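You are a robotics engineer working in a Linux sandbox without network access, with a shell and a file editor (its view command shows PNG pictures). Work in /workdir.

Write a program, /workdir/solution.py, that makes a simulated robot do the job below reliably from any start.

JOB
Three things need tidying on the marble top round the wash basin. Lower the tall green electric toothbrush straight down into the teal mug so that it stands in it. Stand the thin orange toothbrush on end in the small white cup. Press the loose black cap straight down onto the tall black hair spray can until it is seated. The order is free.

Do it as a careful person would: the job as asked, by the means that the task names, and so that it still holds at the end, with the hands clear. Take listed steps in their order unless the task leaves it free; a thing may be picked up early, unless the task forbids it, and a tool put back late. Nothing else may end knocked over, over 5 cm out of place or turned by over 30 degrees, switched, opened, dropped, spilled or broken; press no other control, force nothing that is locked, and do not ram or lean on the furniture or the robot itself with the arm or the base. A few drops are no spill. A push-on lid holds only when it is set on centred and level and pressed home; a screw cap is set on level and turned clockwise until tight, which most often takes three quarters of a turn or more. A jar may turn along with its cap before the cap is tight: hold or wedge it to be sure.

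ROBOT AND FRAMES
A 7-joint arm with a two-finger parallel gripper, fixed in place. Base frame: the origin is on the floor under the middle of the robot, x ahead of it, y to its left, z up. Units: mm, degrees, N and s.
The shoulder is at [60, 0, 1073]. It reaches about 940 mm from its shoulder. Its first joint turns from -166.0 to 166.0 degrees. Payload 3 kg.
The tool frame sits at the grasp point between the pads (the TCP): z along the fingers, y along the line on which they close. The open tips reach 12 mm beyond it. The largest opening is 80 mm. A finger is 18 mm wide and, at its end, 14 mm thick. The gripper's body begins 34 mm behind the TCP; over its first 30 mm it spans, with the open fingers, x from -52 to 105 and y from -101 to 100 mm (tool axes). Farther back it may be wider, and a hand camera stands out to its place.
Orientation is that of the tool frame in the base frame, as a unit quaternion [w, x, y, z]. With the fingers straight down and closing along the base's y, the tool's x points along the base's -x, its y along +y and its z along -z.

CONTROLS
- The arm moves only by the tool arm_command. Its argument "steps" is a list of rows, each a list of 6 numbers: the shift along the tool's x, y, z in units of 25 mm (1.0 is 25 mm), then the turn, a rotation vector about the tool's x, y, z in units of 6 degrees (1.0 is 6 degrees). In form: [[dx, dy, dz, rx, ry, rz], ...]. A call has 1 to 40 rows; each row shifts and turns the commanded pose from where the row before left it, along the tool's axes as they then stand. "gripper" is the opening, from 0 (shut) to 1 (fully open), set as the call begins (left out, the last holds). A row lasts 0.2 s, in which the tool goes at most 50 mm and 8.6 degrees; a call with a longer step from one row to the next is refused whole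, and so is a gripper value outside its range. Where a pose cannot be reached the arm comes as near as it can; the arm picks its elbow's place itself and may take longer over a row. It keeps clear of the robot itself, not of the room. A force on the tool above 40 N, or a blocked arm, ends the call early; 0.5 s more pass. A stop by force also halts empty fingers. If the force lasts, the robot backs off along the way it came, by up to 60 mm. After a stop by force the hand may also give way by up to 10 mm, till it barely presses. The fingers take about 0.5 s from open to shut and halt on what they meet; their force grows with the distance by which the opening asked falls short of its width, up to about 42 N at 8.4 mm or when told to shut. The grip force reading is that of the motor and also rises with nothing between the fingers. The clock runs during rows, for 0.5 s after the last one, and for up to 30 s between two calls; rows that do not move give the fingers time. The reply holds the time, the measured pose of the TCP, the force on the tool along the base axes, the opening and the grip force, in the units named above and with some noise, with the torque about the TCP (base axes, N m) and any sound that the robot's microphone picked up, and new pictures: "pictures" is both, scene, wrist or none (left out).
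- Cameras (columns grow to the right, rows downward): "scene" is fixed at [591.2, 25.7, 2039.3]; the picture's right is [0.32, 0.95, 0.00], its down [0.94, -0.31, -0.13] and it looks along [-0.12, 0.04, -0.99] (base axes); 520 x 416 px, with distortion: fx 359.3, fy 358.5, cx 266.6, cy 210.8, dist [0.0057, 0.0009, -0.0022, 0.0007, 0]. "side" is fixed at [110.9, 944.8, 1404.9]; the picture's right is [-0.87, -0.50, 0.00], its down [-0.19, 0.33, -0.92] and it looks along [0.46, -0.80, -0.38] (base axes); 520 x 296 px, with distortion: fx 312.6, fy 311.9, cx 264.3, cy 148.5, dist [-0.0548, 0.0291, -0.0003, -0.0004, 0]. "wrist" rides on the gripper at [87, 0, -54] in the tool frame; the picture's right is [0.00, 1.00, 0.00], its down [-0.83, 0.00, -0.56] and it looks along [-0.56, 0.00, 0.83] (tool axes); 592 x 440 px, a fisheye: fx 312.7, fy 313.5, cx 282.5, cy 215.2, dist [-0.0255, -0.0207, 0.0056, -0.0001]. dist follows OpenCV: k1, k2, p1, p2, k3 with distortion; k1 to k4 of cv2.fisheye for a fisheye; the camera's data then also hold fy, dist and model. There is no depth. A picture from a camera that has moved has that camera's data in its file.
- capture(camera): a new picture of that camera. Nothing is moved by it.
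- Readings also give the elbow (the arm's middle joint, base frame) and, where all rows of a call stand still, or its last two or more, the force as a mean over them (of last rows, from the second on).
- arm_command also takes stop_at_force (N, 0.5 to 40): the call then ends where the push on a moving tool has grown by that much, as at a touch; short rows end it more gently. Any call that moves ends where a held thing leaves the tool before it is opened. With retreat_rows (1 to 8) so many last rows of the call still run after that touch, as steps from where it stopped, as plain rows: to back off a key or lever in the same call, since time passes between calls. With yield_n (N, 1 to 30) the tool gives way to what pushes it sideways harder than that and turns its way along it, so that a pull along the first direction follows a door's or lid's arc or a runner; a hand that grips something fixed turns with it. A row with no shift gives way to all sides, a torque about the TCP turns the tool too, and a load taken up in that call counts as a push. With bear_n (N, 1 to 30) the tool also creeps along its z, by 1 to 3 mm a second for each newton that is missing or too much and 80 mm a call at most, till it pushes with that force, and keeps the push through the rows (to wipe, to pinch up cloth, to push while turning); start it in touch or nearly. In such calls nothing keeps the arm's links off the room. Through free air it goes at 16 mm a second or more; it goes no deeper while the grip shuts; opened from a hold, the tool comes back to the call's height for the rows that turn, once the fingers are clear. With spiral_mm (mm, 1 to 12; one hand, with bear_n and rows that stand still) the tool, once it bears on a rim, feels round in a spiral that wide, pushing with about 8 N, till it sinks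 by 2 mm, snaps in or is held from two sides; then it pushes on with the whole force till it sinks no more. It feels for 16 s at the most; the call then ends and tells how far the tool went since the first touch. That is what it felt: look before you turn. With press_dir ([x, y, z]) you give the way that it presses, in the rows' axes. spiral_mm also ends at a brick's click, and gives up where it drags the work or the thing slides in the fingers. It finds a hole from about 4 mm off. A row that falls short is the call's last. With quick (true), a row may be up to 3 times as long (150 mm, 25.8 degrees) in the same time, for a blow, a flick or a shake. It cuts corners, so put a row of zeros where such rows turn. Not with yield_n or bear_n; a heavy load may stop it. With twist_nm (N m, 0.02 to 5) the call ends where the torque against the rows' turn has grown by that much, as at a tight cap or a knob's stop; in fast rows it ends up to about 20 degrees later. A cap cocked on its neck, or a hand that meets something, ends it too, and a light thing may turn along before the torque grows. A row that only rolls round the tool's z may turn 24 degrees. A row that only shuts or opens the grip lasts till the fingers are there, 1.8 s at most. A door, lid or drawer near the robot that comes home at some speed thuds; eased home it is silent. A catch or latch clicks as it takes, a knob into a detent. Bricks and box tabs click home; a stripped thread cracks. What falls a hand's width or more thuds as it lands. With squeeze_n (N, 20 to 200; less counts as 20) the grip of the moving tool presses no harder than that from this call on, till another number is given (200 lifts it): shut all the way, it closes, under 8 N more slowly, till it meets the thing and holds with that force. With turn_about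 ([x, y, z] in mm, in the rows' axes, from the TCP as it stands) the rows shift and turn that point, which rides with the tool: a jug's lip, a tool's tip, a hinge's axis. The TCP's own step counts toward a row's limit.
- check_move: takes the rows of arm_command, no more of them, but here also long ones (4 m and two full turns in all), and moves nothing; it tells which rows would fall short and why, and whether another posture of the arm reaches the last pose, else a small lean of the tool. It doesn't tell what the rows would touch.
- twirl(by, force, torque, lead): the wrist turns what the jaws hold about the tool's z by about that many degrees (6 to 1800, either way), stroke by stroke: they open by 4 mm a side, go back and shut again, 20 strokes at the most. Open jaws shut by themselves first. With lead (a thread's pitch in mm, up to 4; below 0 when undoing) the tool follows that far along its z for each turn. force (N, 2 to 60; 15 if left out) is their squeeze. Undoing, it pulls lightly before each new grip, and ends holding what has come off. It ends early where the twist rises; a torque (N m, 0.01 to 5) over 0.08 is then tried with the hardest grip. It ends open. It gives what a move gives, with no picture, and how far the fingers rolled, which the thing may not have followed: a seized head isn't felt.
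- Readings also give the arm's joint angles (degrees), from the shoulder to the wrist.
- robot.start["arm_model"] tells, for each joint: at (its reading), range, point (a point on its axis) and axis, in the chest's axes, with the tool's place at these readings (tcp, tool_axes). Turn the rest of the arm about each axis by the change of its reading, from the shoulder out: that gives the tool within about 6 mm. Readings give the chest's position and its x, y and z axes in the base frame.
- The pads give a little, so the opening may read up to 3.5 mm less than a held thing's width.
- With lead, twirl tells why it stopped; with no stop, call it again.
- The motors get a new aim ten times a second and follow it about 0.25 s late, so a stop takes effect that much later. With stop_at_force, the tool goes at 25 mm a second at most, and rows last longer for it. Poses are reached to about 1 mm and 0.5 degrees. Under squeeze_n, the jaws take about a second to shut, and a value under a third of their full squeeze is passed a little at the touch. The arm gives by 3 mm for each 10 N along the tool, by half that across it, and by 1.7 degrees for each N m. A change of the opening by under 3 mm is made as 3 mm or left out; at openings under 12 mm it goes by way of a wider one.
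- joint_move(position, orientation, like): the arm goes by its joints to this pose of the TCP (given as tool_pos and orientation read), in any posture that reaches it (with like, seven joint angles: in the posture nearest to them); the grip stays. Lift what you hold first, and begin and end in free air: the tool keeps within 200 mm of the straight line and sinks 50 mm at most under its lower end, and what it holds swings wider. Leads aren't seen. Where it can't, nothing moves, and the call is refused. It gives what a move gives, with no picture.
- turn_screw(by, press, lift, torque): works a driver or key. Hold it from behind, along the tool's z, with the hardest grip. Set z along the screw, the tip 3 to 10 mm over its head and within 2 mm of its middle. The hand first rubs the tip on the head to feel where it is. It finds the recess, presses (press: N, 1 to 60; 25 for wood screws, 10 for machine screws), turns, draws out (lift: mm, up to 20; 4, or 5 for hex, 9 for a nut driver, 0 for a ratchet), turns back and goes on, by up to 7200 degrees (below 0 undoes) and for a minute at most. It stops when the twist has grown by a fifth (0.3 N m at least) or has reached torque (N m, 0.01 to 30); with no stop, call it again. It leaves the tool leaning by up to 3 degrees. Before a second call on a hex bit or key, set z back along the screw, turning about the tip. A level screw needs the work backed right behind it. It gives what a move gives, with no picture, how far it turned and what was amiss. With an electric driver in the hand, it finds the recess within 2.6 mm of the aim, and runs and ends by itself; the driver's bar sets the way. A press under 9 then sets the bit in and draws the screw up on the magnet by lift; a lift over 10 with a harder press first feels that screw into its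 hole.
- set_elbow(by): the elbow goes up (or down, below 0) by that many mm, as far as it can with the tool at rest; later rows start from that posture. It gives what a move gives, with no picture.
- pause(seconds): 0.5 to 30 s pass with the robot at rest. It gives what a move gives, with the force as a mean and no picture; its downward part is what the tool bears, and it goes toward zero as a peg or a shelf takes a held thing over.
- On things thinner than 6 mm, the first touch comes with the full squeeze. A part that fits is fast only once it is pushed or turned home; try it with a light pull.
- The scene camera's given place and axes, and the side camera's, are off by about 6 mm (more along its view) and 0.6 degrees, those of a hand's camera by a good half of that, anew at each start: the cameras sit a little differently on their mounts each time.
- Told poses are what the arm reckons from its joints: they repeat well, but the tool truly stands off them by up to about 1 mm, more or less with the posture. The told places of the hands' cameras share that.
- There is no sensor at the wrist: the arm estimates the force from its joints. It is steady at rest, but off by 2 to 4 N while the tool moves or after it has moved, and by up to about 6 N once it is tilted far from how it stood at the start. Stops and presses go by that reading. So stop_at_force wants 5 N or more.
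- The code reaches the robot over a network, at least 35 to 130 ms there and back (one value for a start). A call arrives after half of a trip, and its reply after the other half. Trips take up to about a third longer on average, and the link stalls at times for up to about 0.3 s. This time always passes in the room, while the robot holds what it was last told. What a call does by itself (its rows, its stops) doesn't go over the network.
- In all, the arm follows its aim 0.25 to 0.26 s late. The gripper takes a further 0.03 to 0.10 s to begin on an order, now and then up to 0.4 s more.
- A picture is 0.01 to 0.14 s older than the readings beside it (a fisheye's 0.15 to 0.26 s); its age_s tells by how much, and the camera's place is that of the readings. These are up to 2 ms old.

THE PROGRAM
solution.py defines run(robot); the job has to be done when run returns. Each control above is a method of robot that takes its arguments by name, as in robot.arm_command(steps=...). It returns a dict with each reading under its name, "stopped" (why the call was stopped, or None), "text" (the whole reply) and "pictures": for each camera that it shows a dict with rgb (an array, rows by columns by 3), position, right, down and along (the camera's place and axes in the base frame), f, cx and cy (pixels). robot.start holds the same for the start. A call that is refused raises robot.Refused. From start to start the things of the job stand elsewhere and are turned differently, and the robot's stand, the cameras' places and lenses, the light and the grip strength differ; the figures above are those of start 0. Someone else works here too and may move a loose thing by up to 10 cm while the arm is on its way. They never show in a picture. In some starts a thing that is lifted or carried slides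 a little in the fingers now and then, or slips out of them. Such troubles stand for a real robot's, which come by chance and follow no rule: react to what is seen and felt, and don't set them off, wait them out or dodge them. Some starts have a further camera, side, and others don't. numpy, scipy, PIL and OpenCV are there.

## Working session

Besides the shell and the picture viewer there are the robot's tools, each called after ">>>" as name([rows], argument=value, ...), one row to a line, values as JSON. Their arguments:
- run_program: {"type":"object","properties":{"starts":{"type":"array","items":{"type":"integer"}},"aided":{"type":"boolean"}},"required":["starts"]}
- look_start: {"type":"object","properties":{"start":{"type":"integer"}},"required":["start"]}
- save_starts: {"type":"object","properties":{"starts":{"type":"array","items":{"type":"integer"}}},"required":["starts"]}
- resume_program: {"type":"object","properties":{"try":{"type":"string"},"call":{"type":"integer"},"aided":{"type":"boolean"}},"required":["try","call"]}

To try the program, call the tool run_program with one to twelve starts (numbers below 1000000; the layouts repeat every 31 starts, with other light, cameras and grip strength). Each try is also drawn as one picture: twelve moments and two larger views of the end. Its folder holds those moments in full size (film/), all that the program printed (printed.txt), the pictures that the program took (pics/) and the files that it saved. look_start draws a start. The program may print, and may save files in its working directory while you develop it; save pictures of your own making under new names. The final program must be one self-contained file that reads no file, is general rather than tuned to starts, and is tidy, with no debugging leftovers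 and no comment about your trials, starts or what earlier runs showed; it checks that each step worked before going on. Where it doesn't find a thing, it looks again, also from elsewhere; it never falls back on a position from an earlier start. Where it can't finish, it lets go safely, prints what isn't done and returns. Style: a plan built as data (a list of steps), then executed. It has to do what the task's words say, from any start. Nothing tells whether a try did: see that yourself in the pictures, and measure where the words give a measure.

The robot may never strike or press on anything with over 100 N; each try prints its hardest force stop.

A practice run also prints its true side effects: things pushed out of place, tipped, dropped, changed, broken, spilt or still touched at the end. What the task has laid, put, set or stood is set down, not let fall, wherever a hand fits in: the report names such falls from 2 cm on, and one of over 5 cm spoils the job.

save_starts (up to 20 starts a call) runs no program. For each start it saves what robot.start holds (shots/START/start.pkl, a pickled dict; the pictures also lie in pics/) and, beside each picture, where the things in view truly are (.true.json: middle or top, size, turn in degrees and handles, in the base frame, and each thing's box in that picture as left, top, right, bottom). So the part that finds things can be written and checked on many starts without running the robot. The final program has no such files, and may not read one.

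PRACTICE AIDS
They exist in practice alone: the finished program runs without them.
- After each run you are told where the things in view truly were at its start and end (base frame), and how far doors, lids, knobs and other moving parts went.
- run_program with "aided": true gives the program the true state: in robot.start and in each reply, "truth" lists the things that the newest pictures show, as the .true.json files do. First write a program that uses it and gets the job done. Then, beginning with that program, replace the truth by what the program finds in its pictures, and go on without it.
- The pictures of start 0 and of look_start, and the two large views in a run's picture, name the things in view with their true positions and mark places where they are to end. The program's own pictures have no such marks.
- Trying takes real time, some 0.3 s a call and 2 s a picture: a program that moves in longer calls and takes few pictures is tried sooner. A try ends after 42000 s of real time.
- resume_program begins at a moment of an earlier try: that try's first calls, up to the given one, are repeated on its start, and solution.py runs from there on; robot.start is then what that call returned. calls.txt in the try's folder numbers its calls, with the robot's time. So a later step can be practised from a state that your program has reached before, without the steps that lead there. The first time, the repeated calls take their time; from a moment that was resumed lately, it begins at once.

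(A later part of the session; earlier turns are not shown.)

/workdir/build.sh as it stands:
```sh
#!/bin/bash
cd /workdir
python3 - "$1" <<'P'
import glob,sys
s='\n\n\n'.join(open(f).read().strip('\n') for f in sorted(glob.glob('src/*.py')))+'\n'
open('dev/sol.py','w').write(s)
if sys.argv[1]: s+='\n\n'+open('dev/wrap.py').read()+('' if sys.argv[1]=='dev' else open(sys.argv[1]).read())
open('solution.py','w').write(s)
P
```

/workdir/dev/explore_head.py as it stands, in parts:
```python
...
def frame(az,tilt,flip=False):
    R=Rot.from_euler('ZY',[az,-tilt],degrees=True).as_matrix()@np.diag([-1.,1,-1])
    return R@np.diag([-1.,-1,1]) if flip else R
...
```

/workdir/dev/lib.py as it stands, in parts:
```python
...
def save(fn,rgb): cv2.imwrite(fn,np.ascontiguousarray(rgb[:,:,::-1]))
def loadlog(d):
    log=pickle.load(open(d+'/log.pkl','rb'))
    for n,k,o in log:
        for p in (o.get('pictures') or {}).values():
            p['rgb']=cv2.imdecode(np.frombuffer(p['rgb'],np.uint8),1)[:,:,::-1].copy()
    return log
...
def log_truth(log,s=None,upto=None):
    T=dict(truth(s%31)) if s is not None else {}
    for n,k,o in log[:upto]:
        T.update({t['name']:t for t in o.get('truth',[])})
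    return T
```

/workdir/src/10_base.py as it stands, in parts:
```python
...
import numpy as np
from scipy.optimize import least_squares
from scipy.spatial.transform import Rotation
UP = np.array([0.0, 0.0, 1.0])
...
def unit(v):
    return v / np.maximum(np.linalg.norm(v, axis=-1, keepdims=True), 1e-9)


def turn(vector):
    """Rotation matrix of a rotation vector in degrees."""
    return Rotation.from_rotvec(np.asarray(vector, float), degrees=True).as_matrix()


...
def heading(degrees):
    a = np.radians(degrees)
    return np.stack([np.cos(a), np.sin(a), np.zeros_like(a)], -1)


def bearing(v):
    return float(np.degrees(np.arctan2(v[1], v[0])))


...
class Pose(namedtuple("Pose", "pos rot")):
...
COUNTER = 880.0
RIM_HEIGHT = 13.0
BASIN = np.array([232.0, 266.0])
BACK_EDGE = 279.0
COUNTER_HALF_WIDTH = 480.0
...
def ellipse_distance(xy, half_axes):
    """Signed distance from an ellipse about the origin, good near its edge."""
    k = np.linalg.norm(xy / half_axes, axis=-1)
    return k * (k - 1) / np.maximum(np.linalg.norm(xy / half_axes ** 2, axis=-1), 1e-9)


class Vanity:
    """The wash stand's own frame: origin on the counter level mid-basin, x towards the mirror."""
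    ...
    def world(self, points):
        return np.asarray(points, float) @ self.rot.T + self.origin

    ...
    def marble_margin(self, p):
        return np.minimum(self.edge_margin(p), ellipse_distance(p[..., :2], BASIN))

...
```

View /workdir/tmp/a.png

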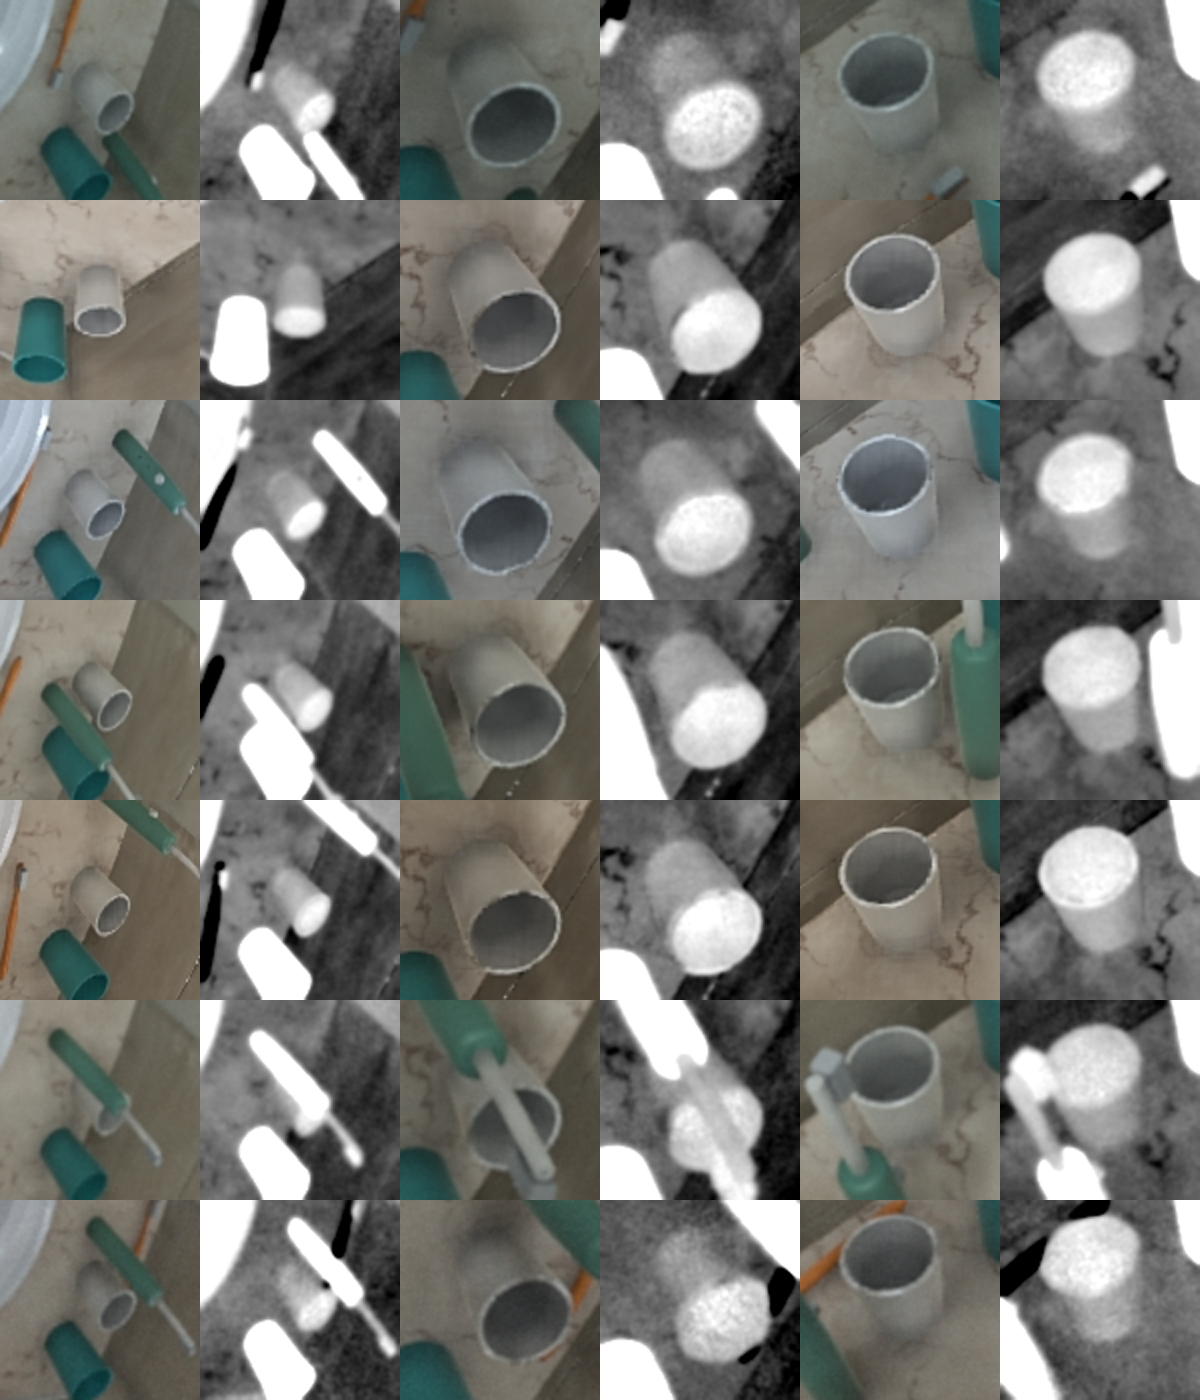

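```bash
cd /workdir; cat > src/20_camera.py <<'E'
# ---------------------------------------------------------------- the hand and its camera

def box(x, y, z):
    return np.array(list(itertools.product(x, y, z)), float)


def finger_pieces(opening):
    """The fingers as convex pieces in the tool frame."""
    w = opening / 2
    tip = box((-9, 9), (w, w + 14), (-9, 12))
    shank = np.vstack([box((-9, 9), (w, w + 14), [-9]), box((-10, 10), (w + 8, w + 27), [-34])])
    return [piece * [1, side, 1] for piece in (tip, shank) for side in (1, -1)]


def ramp(value, low, high):
    return np.clip((value - low) / (high - low), 0, 1)


def hue(red, blue, reach):
    return lambda light, r, b: ramp(np.hypot(r - red, b - blue) / reach, 1.0, 0.2)


# How much a pixel looks like a colour, from its log brightness and its log red and blue against green,
# all taken relative to the white of the basin.
CUES = {
    "green": hue(-0.33, -0.14, 0.36), "teal": hue(-0.72, -0.03, 0.55), "orange": hue(0.47, -0.62, 0.6),
    "pale": hue(0.0, 0.0, 0.15), "blue": hue(-0.7, 0.3, 0.7), "olive": hue(-0.03, -0.45, 0.3),
    "navy": hue(-0.15, 0.3, 0.3),
    "black": lambda light, r, b: ramp(light, -0.35, -1.2) * ramp(r, -0.3, -0.15),
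    "hollow": lambda light, r, b: ramp(light, 0.2, -1.2) * 2.5,
    "bright": lambda light, r, b: ramp(light, -1.2, 0.0) * hue(0.0, -0.03, 0.4)(light, r, b),
    "cool": lambda light, r, b: np.clip(b - r, -0.4, 0.4) * 6,
    "grain": lambda light, r, b: light,
}


class Eye:
    """What is known of the hand camera: the error of its mount, and how white looks in it."""

    def __init__(self):
        self.mount_error, self.white = np.zeros(6), np.full(3, 5.0)


class View:
    """A picture of the hand camera. Pixels that show the hand read as NaN."""
    FIELD = 1.03

    def __init__(self, eye, picture, tool, opening):
        self.eye, self.tool = eye, tool
        axes = np.array([picture["right"], picture["down"], picture["along"]], float).T
        self.told = Pose(np.array(picture["position"], float), Rotation.from_matrix(axes).as_matrix())
        self.focus, self.centre = np.array([picture["f"], picture["fy"]]), np.array([picture["cx"], picture["cy"]])
        self.lens = np.array([1.0, *picture["dist"][:4]])[::-1]
        self.colour = np.log(cv2.GaussianBlur(np.asarray(picture["rgb"], np.float32), (0, 0), 0.7) + 6)
        self.remount()
        self.hidden = np.zeros(self.colour.shape[:2], np.uint8)
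        palm = [box((-19, 19), (y, y + 20), (-34, -45)) for y in range(-100, 100, 20)]
        for piece in finger_pieces(opening) + palm:
            self.paint(self.hidden, tool.pos + piece @ tool.rot.T, 1)
        self.hidden = np.maximum.accumulate(self.hidden[-90:] * 1, 0), self.hidden
        self.hidden[1][-90:] = self.hidden[0]
        self.hidden = cv2.dilate(self.hidden[1], np.ones((11, 11))) > 0

    def remount(self):
        error = self.eye.mount_error
        self.pos = self.told.pos + self.told.rot @ error[:3]
        self.rot, self.cues = self.told.rot @ turn(error[3:]), {}

    def project(self, points, field=FIELD):
        q = (points - self.pos) @ self.rot
        off = np.hypot(q[..., 0], q[..., 1]) + 1e-9
        angle = np.arctan2(off, q[..., 2])
        scale = np.where(angle < field, angle * np.polyval(self.lens, np.minimum(angle, 1.2) ** 2) / off, np.nan)
        return self.centre + self.focus * q[..., :2] * scale[..., None]

    def rays(self, pixels):
        q = (pixels - self.centre) / self.focus
        bent = np.linalg.norm(q, axis=-1, keepdims=True)
        angle = bent
        for _ in range(8):
            angle = bent / np.polyval(self.lens, np.minimum(angle, 1.2) ** 2)
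        return np.concatenate([unit(q) * np.sin(angle), np.cos(angle)], -1) @ self.rot.T

    def on_counter(self, pixels):
        rays = self.rays(pixels)
        return self.pos + rays * (COUNTER - self.pos[2]) / rays[..., 2:]

    def pixel_size(self, points):
        return np.linalg.norm(points - self.pos, axis=-1) / self.focus[0]

    def paint(self, image, points, value):
        pixels = self.project(points, field=1.5)
        pixels = pixels[np.isfinite(pixels[:, 0])]
        if len(pixels) > 2:
            cv2.fillConvexPoly(image, cv2.convexHull(pixels.round().astype(np.int32)), value)

    def cue(self, name):
        if name not in self.cues:
            c = (self.colour - self.eye.white).astype(np.float32)
            image = CUES[name](c.mean(2), c[..., 0] - c[..., 1], c[..., 2] - c[..., 1])
            self.cues[name] = np.where(self.hidden, np.nan, image)
        return self.cues[name]

    def read(self, image, points, order=1):
        """An image's values where points show in it."""
        pixels = np.nan_to_num(self.project(points), nan=-9.0)
        return map_coordinates(image, [pixels[..., 1], pixels[..., 0]], order=order, cval=np.nan)
E
sed -i 's/^from scipy.optimize import least_squares/from scipy.ndimage import map_coordinates\nfrom scipy.optimize import least_squares/' src/10_base.py
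cat > dev/data.py <<'E'
import sys; sys.path.insert(0,'/workdir/dev')
from lib import loadlog,log_truth,save,truth
import sol; from sol import *
np.set_printoptions(precision=2,suppress=True,linewidth=200)
SURVEYS=(1,2,7,8,9,12,14,16,19,20,23,27)
def pose_of(o): return Pose(np.array(o['tool_pos'],float),Rotation.from_quat(o['orientation'],scalar_first=True).as_matrix())
def views_of(log,eye):
    out=[]
    for n,k,o in log[1:]:
        if 'wrist' in (o.get('pictures') or {}) and 'tool_pos' in o:
            v=View(eye,o['pictures']['wrist'],pose_of(o),o['grip_width']);v.rgb=o['pictures']['wrist']['rgb'];v.n=k.get('n');v.reply=o;out.append(v)
    return out
def true_vanity(T,dx=-160):
    yaw=round((T['rinsing cup']['yaw']%360)-180);tap=np.array(T['basin tap lever']['centre'])
    return Vanity(*(tap+turn([0,0,yaw])@[dx,10,0])[:2],yaw)
def grid(ims,n):
    ims=list(ims)
    while len(ims)%n: ims.append(np.zeros_like(ims[0]))
    return np.vstack([np.hstack(ims[i:i+n]) for i in range(0,len(ims),n)])
E
./build.sh; cat > tmp/t1.py <<'E'
import sys; sys.path.insert(0,'/workdir/dev')
from data import *
log=loadlog('runs/007_start8');eye=Eye();V=views_of(log,eye);T=log_truth(log,8);van=true_vanity(T)
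t=np.linspace(.6,5.6,60);P=van.world(np.stack([195*np.cos(t),230*np.sin(t),t*0+13],-1))
eye.white=np.array([np.nanmedian(V[0].read(V[0].colour[...,c],P)) for c in range(3)]);print(eye.white)
ims=[]
for v,cs in ((V[3],('black','blue','olive','navy','bright')),(V[4],('green','teal','orange','pale','hollow'))):
    im=v.rgb.copy();im[v.hidden,0]=200;ims.append(im)
    for c in cs: ims.append(np.dstack([(np.nan_to_num(v.cue(c),nan=.3)*255/(2.5 if c=='hollow' else 1)).astype(np.uint8)]*3))
save('tmp/a.png',grid(ims,3))
E
python3 tmp/t1.py
```

```text
[5.18 5.24 5.32]
```

View /workdir/tmp/a.png

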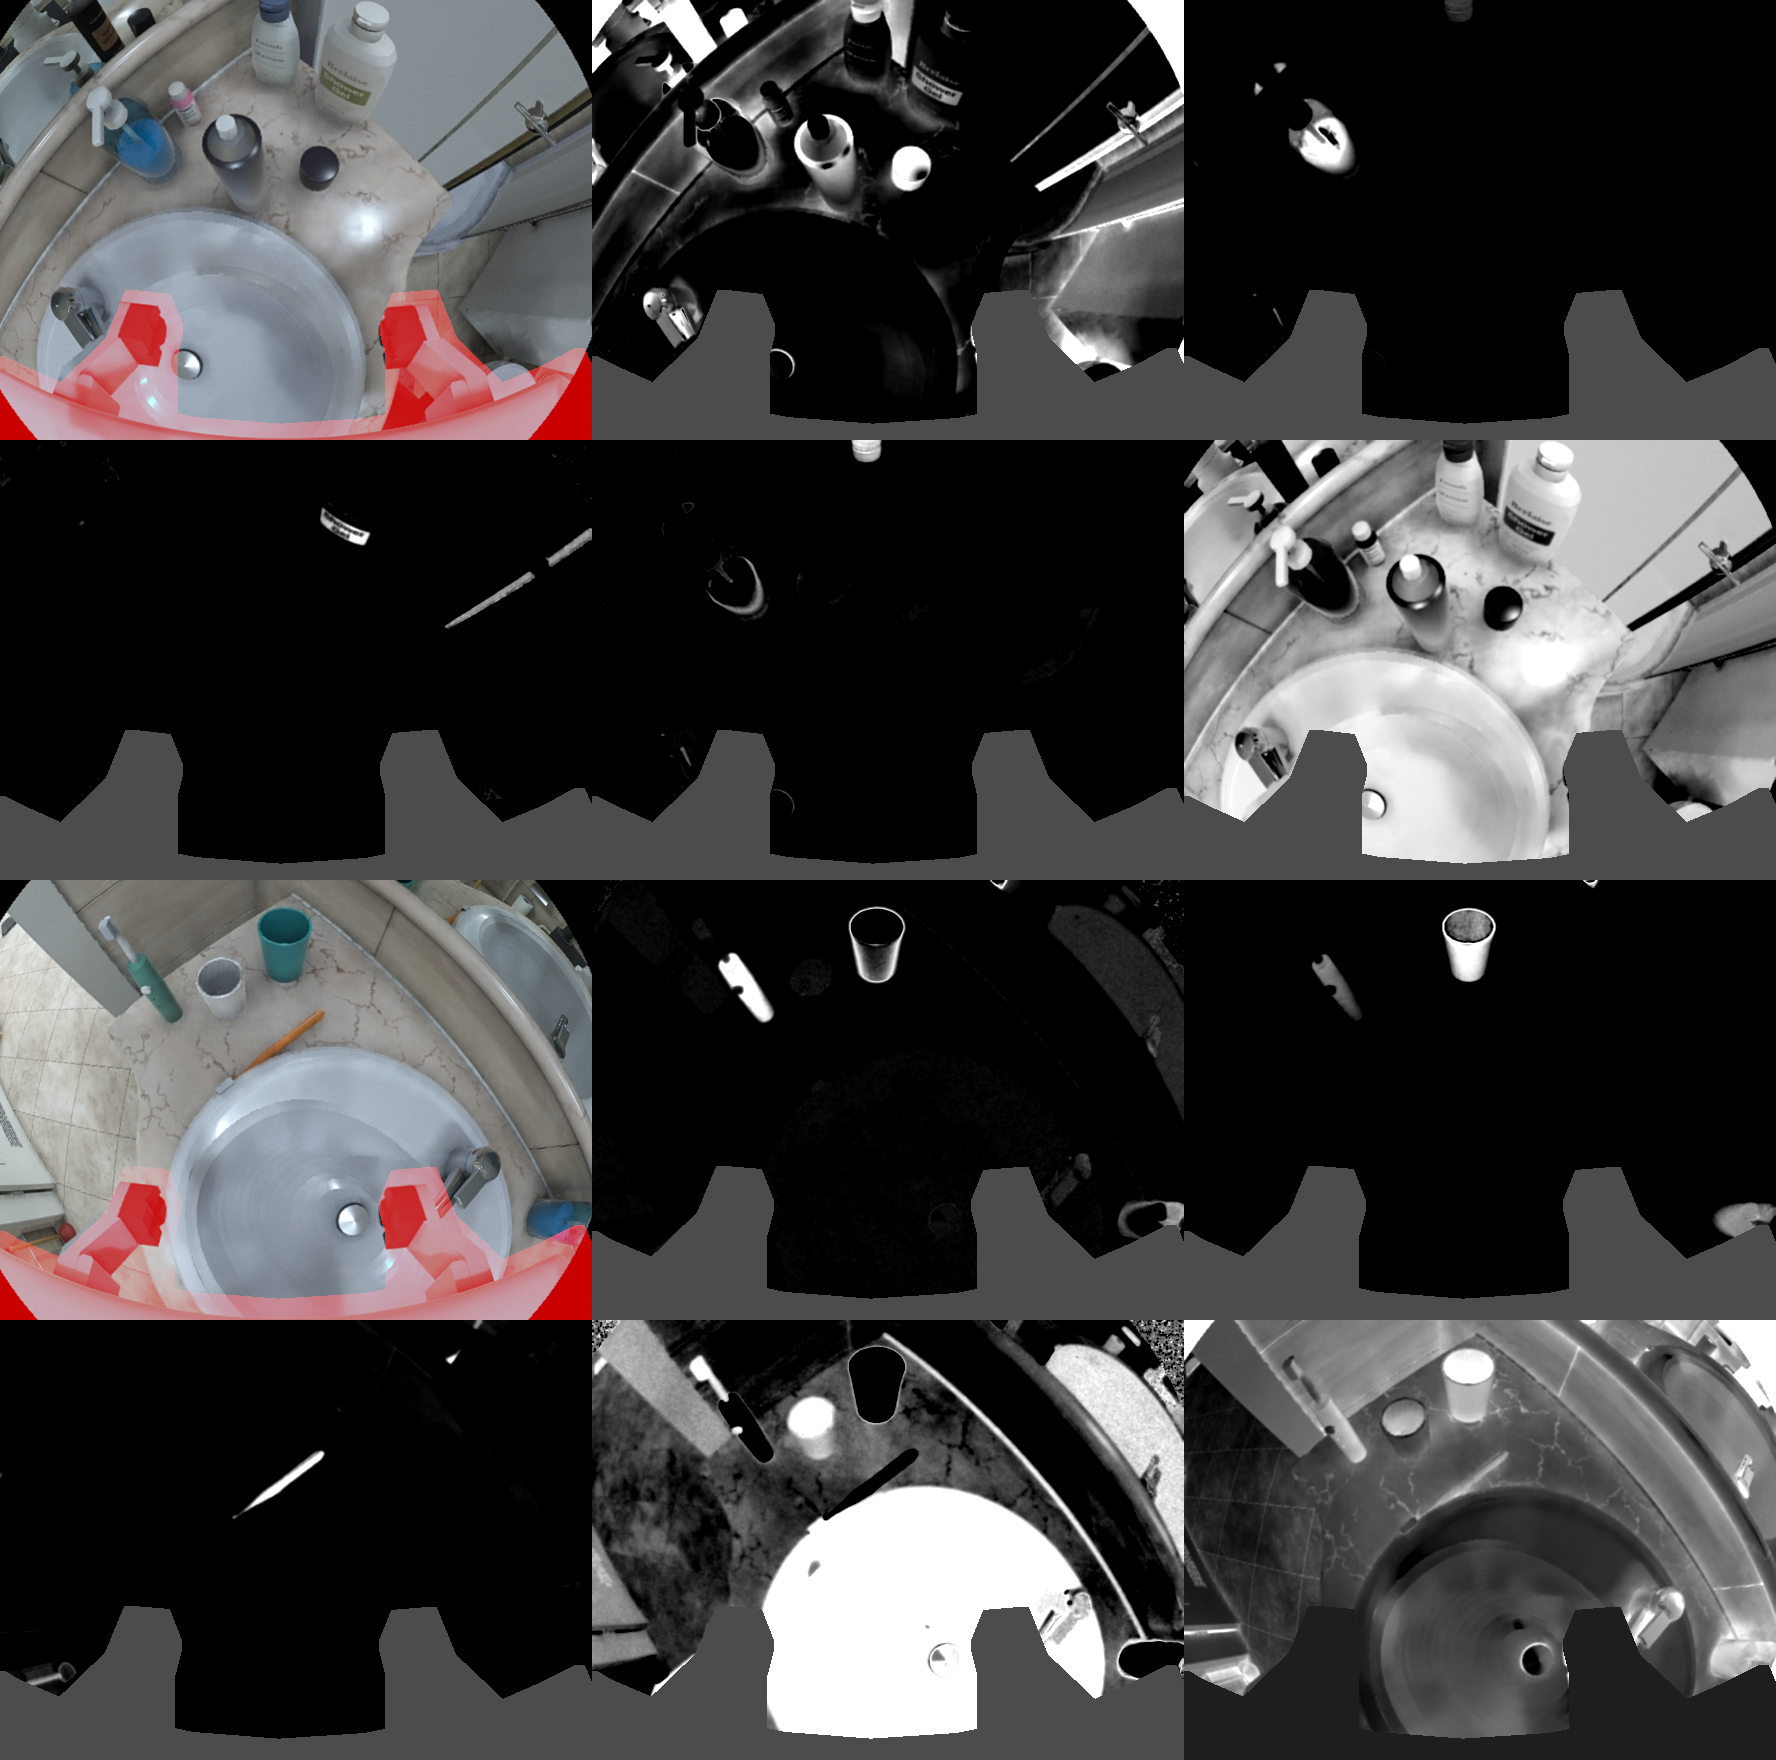

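```bash
cd /workdir; python3 - <<'E'
s=open('src/20_camera.py').read()
a=s.index("        self.hidden = np.zeros(");b=s.index("    def remount")
s=s[:a]+'''        hand = np.zeros(self.colour.shape[:2], np.uint8)
        palm = [box((-19, 21), (y, y + 20), (-34, -60)) for y in range(-100, 100, 20)]
        for piece in finger_pieces(opening) + palm:
            self.paint(hand, tool.pos + piece @ tool.rot.T, 1)
        self.hidden = cv2.dilate(hand, np.ones((13, 13))) > 0

'''+s[b:]
s=s.replace('''    "grain": lambda light, r, b: light,
''','')
open('src/20_camera.py','w').write(s)
E
cat > src/25_room.py <<'E'
# ---------------------------------------------------------------- finding the vanity, calibrating the camera

def basin_ring(grow, height):
    t = np.linspace(0, 2 * np.pi, 90, endpoint=False)
    return np.column_stack([(BASIN + grow) * heading(np.degrees(t))[:, :2], np.full(len(t), height)])


def vanity_score(views, places, width):
    """How clearly the basin's edge and the sealant along the back show, for places (x, y, yaw) of the vanity."""
    rot = turn(np.outer(places[:, 2], UP))
    origin = np.column_stack([places[:, :2], np.full(len(places), COUNTER)])[:, None]
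    line = np.array([[SEALANT, y, 3.0] for y in np.linspace(-420, 460, 45)])
    across, score = np.array([width, 0, 0]), 0.0
    for view in views:
        def cool(points):
            return view.read(view.cue("cool"), origin + points @ rot.transpose(0, 2, 1))
        edge = cool(basin_ring(-width, 6)) - cool(basin_ring(width, 6))
        ridge = cool(line) - np.maximum(cool(line + across + [4, 0, 0]), cool(line - across - [4, 0, 0]))
        score += np.nansum(np.clip(edge, -0.3, 0.7), 1) + np.nansum(np.clip(ridge, 0, 0.7), 1)
    return score / len(views) / 90


def refine_vanity(views, vanity):
    place = np.array([*vanity.origin[:2], vanity.yaw])
    around = box((-1, 0, 1), (-1, 0, 1), (-0.3, 0, 0.3))
    for step, width in ((8, 12), (4, 7), (2, 4), (1, 3), (0.4, 3)):
        for _ in range(8):
            places = place + step * around
            scores = vanity_score(views, places, width)
            place = places[scores.argmax()]
    return Vanity(*place), scores.max()


def find_vanity(view):
    """The vanity in a picture from above, or None."""
    ahead = bearing(view.pos + 400 * view.rot[:, 2])
    places = box(np.arange(350, 750, 20), np.arange(-400, 400, 20), ahead + np.arange(-75, 76, 15))
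    places[:, :2] = places[:, :2] @ turn([0, 0, ahead])[:2, :2].T
    best = places[np.argsort(-vanity_score([view], places, 18))[:5]]
    vanity, score = max((refine_vanity([view], Vanity(*place)) for place in best), key=lambda found: found[1])
    return vanity if score > 0.25 else None


def basin_white(views, vanity):
    ring = vanity.world(basin_ring(-35, RIM_HEIGHT))
    return np.array([np.nanmedian([v.read(v.colour[..., c], ring) for v in views]) for c in range(3)])


def marble_matches(views, vanity, slack):
    """Pixels of pairs of views that show the same vein of the marble, as (view, view, pixels, pixels)."""
    step, half = 1.5, 14
    x, y = np.meshgrid(np.arange(-290, BACK_EDGE, step), np.arange(-480, 480, step), indexing="ij")
    local = np.stack([x, y, 0 * x], -1)
    points, maps = vanity.world(local), []
    for view in views:
        grey = view.read(np.where(view.hidden, np.nan, view.colour.mean(2)), points)
        steep = unit(view.pos - points)[..., 2] > 0.45
        usable = np.isfinite(grey) & steep & (view.pixel_size(points) < 2.2) & (vanity.marble_margin(local) > 5)
        grey = np.nan_to_num(grey, nan=5.0).astype(np.float32)
        veins = cv2.GaussianBlur(grey, (0, 0), 0.6) - cv2.GaussianBlur(grey, (0, 0), 4)
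        maps.append((veins, cv2.erode(usable.astype(np.uint8), np.ones((2 * half - 3,) * 2)) > 0))
    matches, wide = [], half + slack
    for a, b in itertools.combinations(range(len(views)), 2):
        found = []
        for i, j in 8 * np.argwhere((maps[a][1] & maps[b][1])[wide:-wide:8, wide:-wide:8]) + wide:
            fit = cv2.matchTemplate(maps[b][0][i - wide:i + wide + 1, j - wide:j + wide + 1],
                                    maps[a][0][i - half:i + half + 1, j - half:j + half + 1], cv2.TM_CCOEFF_NORMED)
            u, v = np.unravel_index(fit.argmax(), fit.shape)
            if fit[u, v] > 0.7 and 0 < min(u, v) and max(u, v) < 2 * slack:
                shift = np.array([u + vertex(*fit[u - 1:u + 2, v]) - slack, v + vertex(*fit[u, v - 1:v + 2]) - slack, 0])
                found.append((views[a].project(points[i, j]), views[b].project(points[i, j] + vanity.rot @ shift * step)))
        if found:
            matches.append((views[a], views[b], *np.array(found).transpose(1, 0, 2)))
    return matches


def vertex(before, peak, after):
    """Where the parabola through three equally spaced values has its top, from the middle one."""
    return 0.5 * (before - after) / np.minimum(before - 2 * peak + after, -1e-9)


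def calibrate(eye, views, vanity):
    """Corrects the camera's mount so that all views agree on where the marble's veins are."""
    def disagreement(error):
        eye.mount_error = error
        for view in views:
            view.remount()
        gaps = [(a.on_counter(in_a) - b.on_counter(in_b))[:, :2].ravel() for a, b, in_a, in_b in matches]
        return np.concatenate([*gaps, error / [8, 8, 8, 1, 1, 1]])

    for slack in (11, 4):
        matches = marble_matches(views, vanity, slack)
        disagreement(least_squares(disagreement, eye.mount_error, loss="cauchy", f_scale=slack / 6).x)
E
sed -i 's/^BACK_EDGE = 279.0/BACK_EDGE = 279.0\nSEALANT = 272.0/' src/10_base.py
./build.sh; cat > tmp/t2.py <<'E'
import sys,time,pickle; sys.path.insert(0,'/workdir/dev')
from data import *
out={}
for s in SURVEYS:
    log=loadlog(f'runs/007_start{s}');eye=Eye();V=views_of(log,eye);T=log_truth(log,s);tv=true_vanity(T)
    t=time.time();van=find_vanity(V[0]);t1=time.time()
    if van is None: print(s,'none');van=tv
    eye.white=basin_white(V,van);a=tv.local(van.origin),van.yaw-tv.yaw
    calibrate(eye,V,van);t2=time.time()
    M=marble_matches(V,van,4);g=np.concatenate([np.linalg.norm(a.on_counter(p)-b.on_counter(q),axis=1) for a,b,p,q in M])
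    van,sc=refine_vanity(V,van)
    print(s,a[0][:2],round(a[1],1),'|',eye.mount_error,len(g),np.median(g).round(2),'|',tv.local(van.origin)[:2],round(van.yaw-tv.yaw,2),round(sc,2),f'{t1-t:.1f} {t2-t1:.1f} {time.time()-t2:.1f}')
    out[s]=(eye.mount_error,eye.white)
pickle.dump(out,open('tmp/eyes.pkl','wb'))
E
python3 tmp/t2.py
```

```text
1 [  5.39 -12.96] -3.5 | [ 0.82 -2.57 -3.4  -0.08  0.05 -0.06] 1001 0.4 | [20.39  4.24] -0.06 0.23 0.5 1.7 0.9
2 [ -8.26 -14.2 ] 3.5 | [ 3.4  -0.71 -0.38 -0.34 -0.21 -0.09] 891 0.71 | [17.74  2.  ] 0.03 0.23 0.5 1.7 1.0
7 [-2.09 15.46] -3.2 | [ 1.35 -1.14 -2.97 -0.06 -0.24  0.23] 821 1.05 | [19.41 -6.04] -0.05 0.2 0.5 1.7 0.9
8 [ -1.6  -22.28] 3.4 | [ 5.16 -3.36  2.59 -0.24  0.05 -0.04] 697 1.1 | [18.4   2.52] 0.01 0.22 0.6 1.7 0.9
9 [ -4.29 -11.06] -2.9 | [-2.07  3.16 -1.65 -0.15  0.08  0.29] 1013 0.67 | [20.11  3.54] 0.17 0.19 0.6 1.9 1.0
12 [ -2.49 -15.58] -3.3 | [-2.47 -0.31  3.72 -0.31  0.14  0.23] 1109 0.61 | [18.51  0.02] -0.0 0.23 0.5 1.7 0.9
14 [  4.15 -18.89] -4.3 | [ 1.33 -0.98  5.39 -0.16  0.14  0.15] 1206 0.28 | [21.15  3.11] 0.06 0.26 0.5 1.8 1.0
16 none
16 [0. 0.] 0 | [ 0.33 -0.39  5.8  -0.08  0.34 -0.59] 820 0.58 | [21.21  1.98] 0.12 0.22 0.5 1.5 0.8
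19 [ -6.59 -13.61] 3.7 | [ 0.79 -0.08 -0.32 -0.42 -0.03 -0.15] 939 0.74 | [ 6.41 13.39] 6.81 0.21 0.5 1.7 0.9
20 [ -5.6  -16.29] 5.0 | [ 0.35  3.04  2.15  0.27  0.17 -0.41] 729 0.72 | [ 4.4  14.11] 7.01 0.2 0.5 1.5 0.8
23 [-11.61 -13.58] -1.0 | [-2.62  2.52 10.88 -0.49  0.17 -0.02] 752 0.8 | [18.79  7.82] 0.0 0.22 0.5 1.7 0.9
27 [-1.14  4.28] -8.0 | [2.92 5.56 4.8  0.27 0.54 0.3 ] 866 0.49 | [19.36  2.72] -0.05 0.25 0.5 1.5 0.8
```

```bash
cd /workdir; cat > tmp/t3.py <<'E'
import sys,time,pickle; sys.path.insert(0,'/workdir/dev')
from data import *
eyes=pickle.load(open('tmp/eyes.pkl','rb'))
x,y=np.meshgrid(np.arange(320,-320,-1.),np.arange(520,-520,-1.),indexing='ij');acc=[];acc2=[]
for s in (1,14,27,9,12,16):
    log=loadlog(f'runs/007_start{s}');eye=Eye();eye.mount_error,eye.white=eyes[s];V=views_of(log,eye);T=log_truth(log,s);tv=true_vanity(T)
    P=tv.world(np.stack([x,y,x*0+3],-1))
    acc.append([v.read(v.cue('cool'),P) for v in V]);acc2+=[v.read(np.where(v.hidden,np.nan,v.colour.mean(2)-eye.white.mean()),P) for v in V]
    # ellipse fit per height
    pts=[]
    for v in V:
        t=np.arange(0,360,4.);r=np.arange(-30,30,.5)
        Q=tv.world(np.concatenate([(BASIN+r[:,None,None])*heading(t)[:,:2],np.full((len(r),len(t),1),0.)],-1))
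        c=v.read(v.cue('cool'),Q);g=c[:-6]-c[6:];g=np.where(np.isfinite(g).all(0),g,0);k=g.argmax(0);ok=g.max(0)>.2
        pts.append((v,Q[k+3,np.arange(len(t))][ok]))
    def res(p):
        out=[]
        for v,Q in pts:
            d=Q-v.pos;e=[ellipse_distance(tv.local(v.pos+d*((880+z-v.pos[2])/d[:,2:]))[:,:2]-p[:2],p[2:4]) for z in (0,p[4])]
            out.append(np.minimum(*e))
        return np.concatenate(out)
    r=least_squares(res,[0,0,232,266,8],loss='cauchy');print(s,r.x,np.median(abs(r.fun)))
m=np.nanmedian(np.array(acc).reshape(-1,*x.shape),0);m2=np.nanmedian(acc2,0)
for c in (150,300,520,700,850): p=np.nanmean(m[:80,c-30:c+30],1);print(y[0,c],x[np.nanargmax(p),0],np.nanmax(p)-np.nanmin(p))
im=np.vstack([np.clip(np.nan_to_num(m)*150+200,0,255),np.clip(np.nan_to_num(m2)*200+220,0,255)]).astype(np.uint8);im=np.dstack([im]*3).copy()
L=np.stack([x,y,0*x],-1);e=abs(tv.marble_margin(L))<.5;im[640:][e&(((x+y)%8)<4)]=(255,0,0)
save('tmp/a.png',im)
E
python3 tmp/t3.py 2>&1 | grep -v -i warn
```

```text
  m=np.nanmedian(np.array(acc).reshape(-1,*x.shape),0);m2=np.nanmedian(acc2,0)
1 [ -0.68   1.41 234.81 277.95  11.68] 1.3765353207605413
14 [  1.64  -0.44 236.16 278.83   8.93] 1.305058113066273
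27 [ -1.37  -0.55 235.66 277.67  10.49] 1.4426203360760403
9 [ -0.58   0.6  235.64 279.14  10.04] 1.4384333433125223
12 [ -2.23  -1.42 235.11 278.89  11.14] 1.438809171685668
16 [ -1.09  -1.57 234.29 277.77  13.12] 1.2938657542697625
370.0 293.0 1.0267028
220.0 292.0 1.1568687
0.0 293.0 0.97247964
-180.0 293.0 0.89414227
-330.0 292.0 1.0719936
```

View /workdir/tmp/a.png

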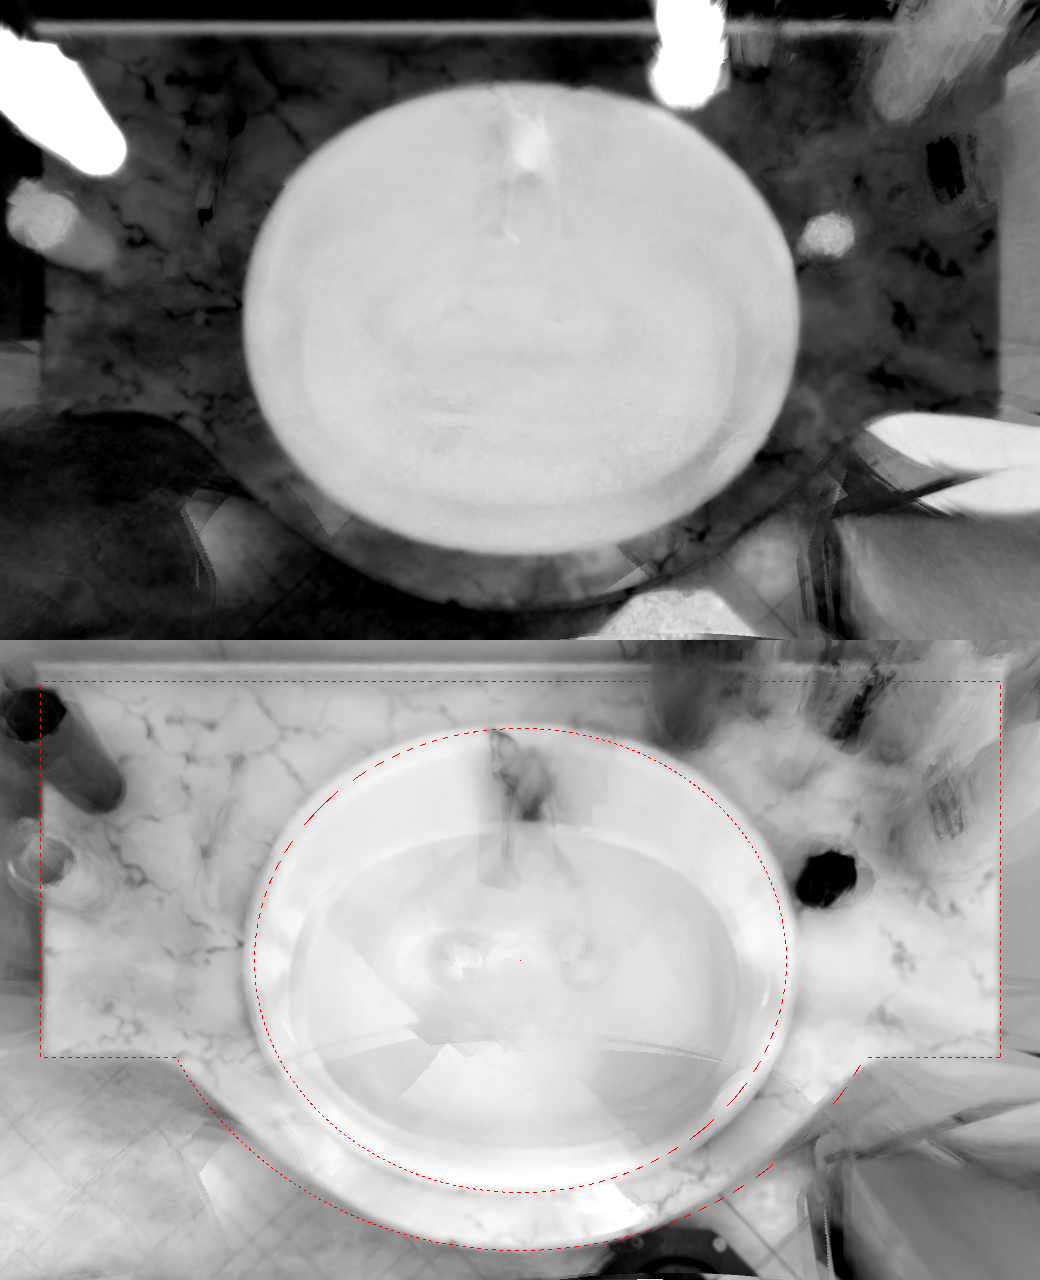

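```bash
cd /workdir; sed -i 's/^BASIN = .*/BASIN = np.array([235.0, 278.0])/; s/^BACK_EDGE = .*/BACK_EDGE = 288.0/; s/^SEALANT = .*/SEALANT = 292.5/' src/10_base.py; ./build.sh; python3 tmp/t2.py
```

```text
1 [ 2.19 -0.56] -0.0 | [ 0.81 -2.52 -3.44 -0.07  0.05 -0.06] 926 0.39 | [0.19 1.44] -0.0 0.44 0.6 1.8 1.0
2 [-8.23 -1.17] -0.1 | [ 3.32 -0.58 -0.38 -0.33 -0.21 -0.05] 941 0.65 | [-2.23 -0.17] 0.03 0.44 0.6 1.9 1.1
7 [-1.1   3.15] 0.3 | [ 1.37 -1.18 -3.04 -0.07 -0.24  0.23] 810 0.93 | [-0.39  0.18] 0.07 0.4 0.6 1.7 0.9
8 [ 0.4  -8.48] 0.0 | [ 4.71 -3.43  2.23 -0.26  0.1  -0.02] 803 1.26 | [-1.2  -2.48] 0.01 0.41 0.5 1.8 0.9
9 [-7.43 -0.86] 1.1 | [-2.16  3.25 -1.67 -0.13  0.09  0.29] 915 0.64 | [-0.03  0.54] 0.17 0.36 0.5 1.8 1.0
12 [-7.15 -1.18] 0.4 | [-2.3  -0.03  3.7  -0.27  0.12  0.23] 998 0.63 | [-1.95 -1.58] -0.0 0.43 0.5 1.8 1.0
14 [ 0.74 -3.09] 0.4 | [ 1.32 -0.95  5.4  -0.15  0.14  0.15] 1093 0.28 | [ 1.34 -0.49] 0.12 0.48 0.6 1.9 1.0
16 [ 3.41 -8.29] -0.6 | [ 0.47 -0.13  5.79 -0.05  0.32 -0.58] 807 0.55 | [ 0.86 -1.5 ] 0.09 0.44 0.5 1.6 0.9
19 [-6.31 -0.74] 0.1 | [ 0.61 -0.08  0.09 -0.41  0.   -0.12] 1042 0.68 | [ 0.29 -0.34] 0.09 0.41 0.6 1.8 1.0
20 [-1.2  -2.89] -0.7 | [ 0.36  2.78  2.08  0.24  0.18 -0.4 ] 959 0.64 | [-1.2   0.51] 0.11 0.43 0.5 1.6 0.9
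23 [-11.41   1.02] 0.0 | [-2.78  2.55 10.76 -0.48  0.19  0.01] 751 0.77 | [-1.01  0.42] 0.12 0.42 0.5 1.6 0.9
27 [ 10.89 -13.39] 0.3 | [2.79 5.32 4.85 0.24 0.56 0.3 ] 908 0.48 | [-0.85 -0.52] -0.05 0.47 0.5 1.6 0.9
```

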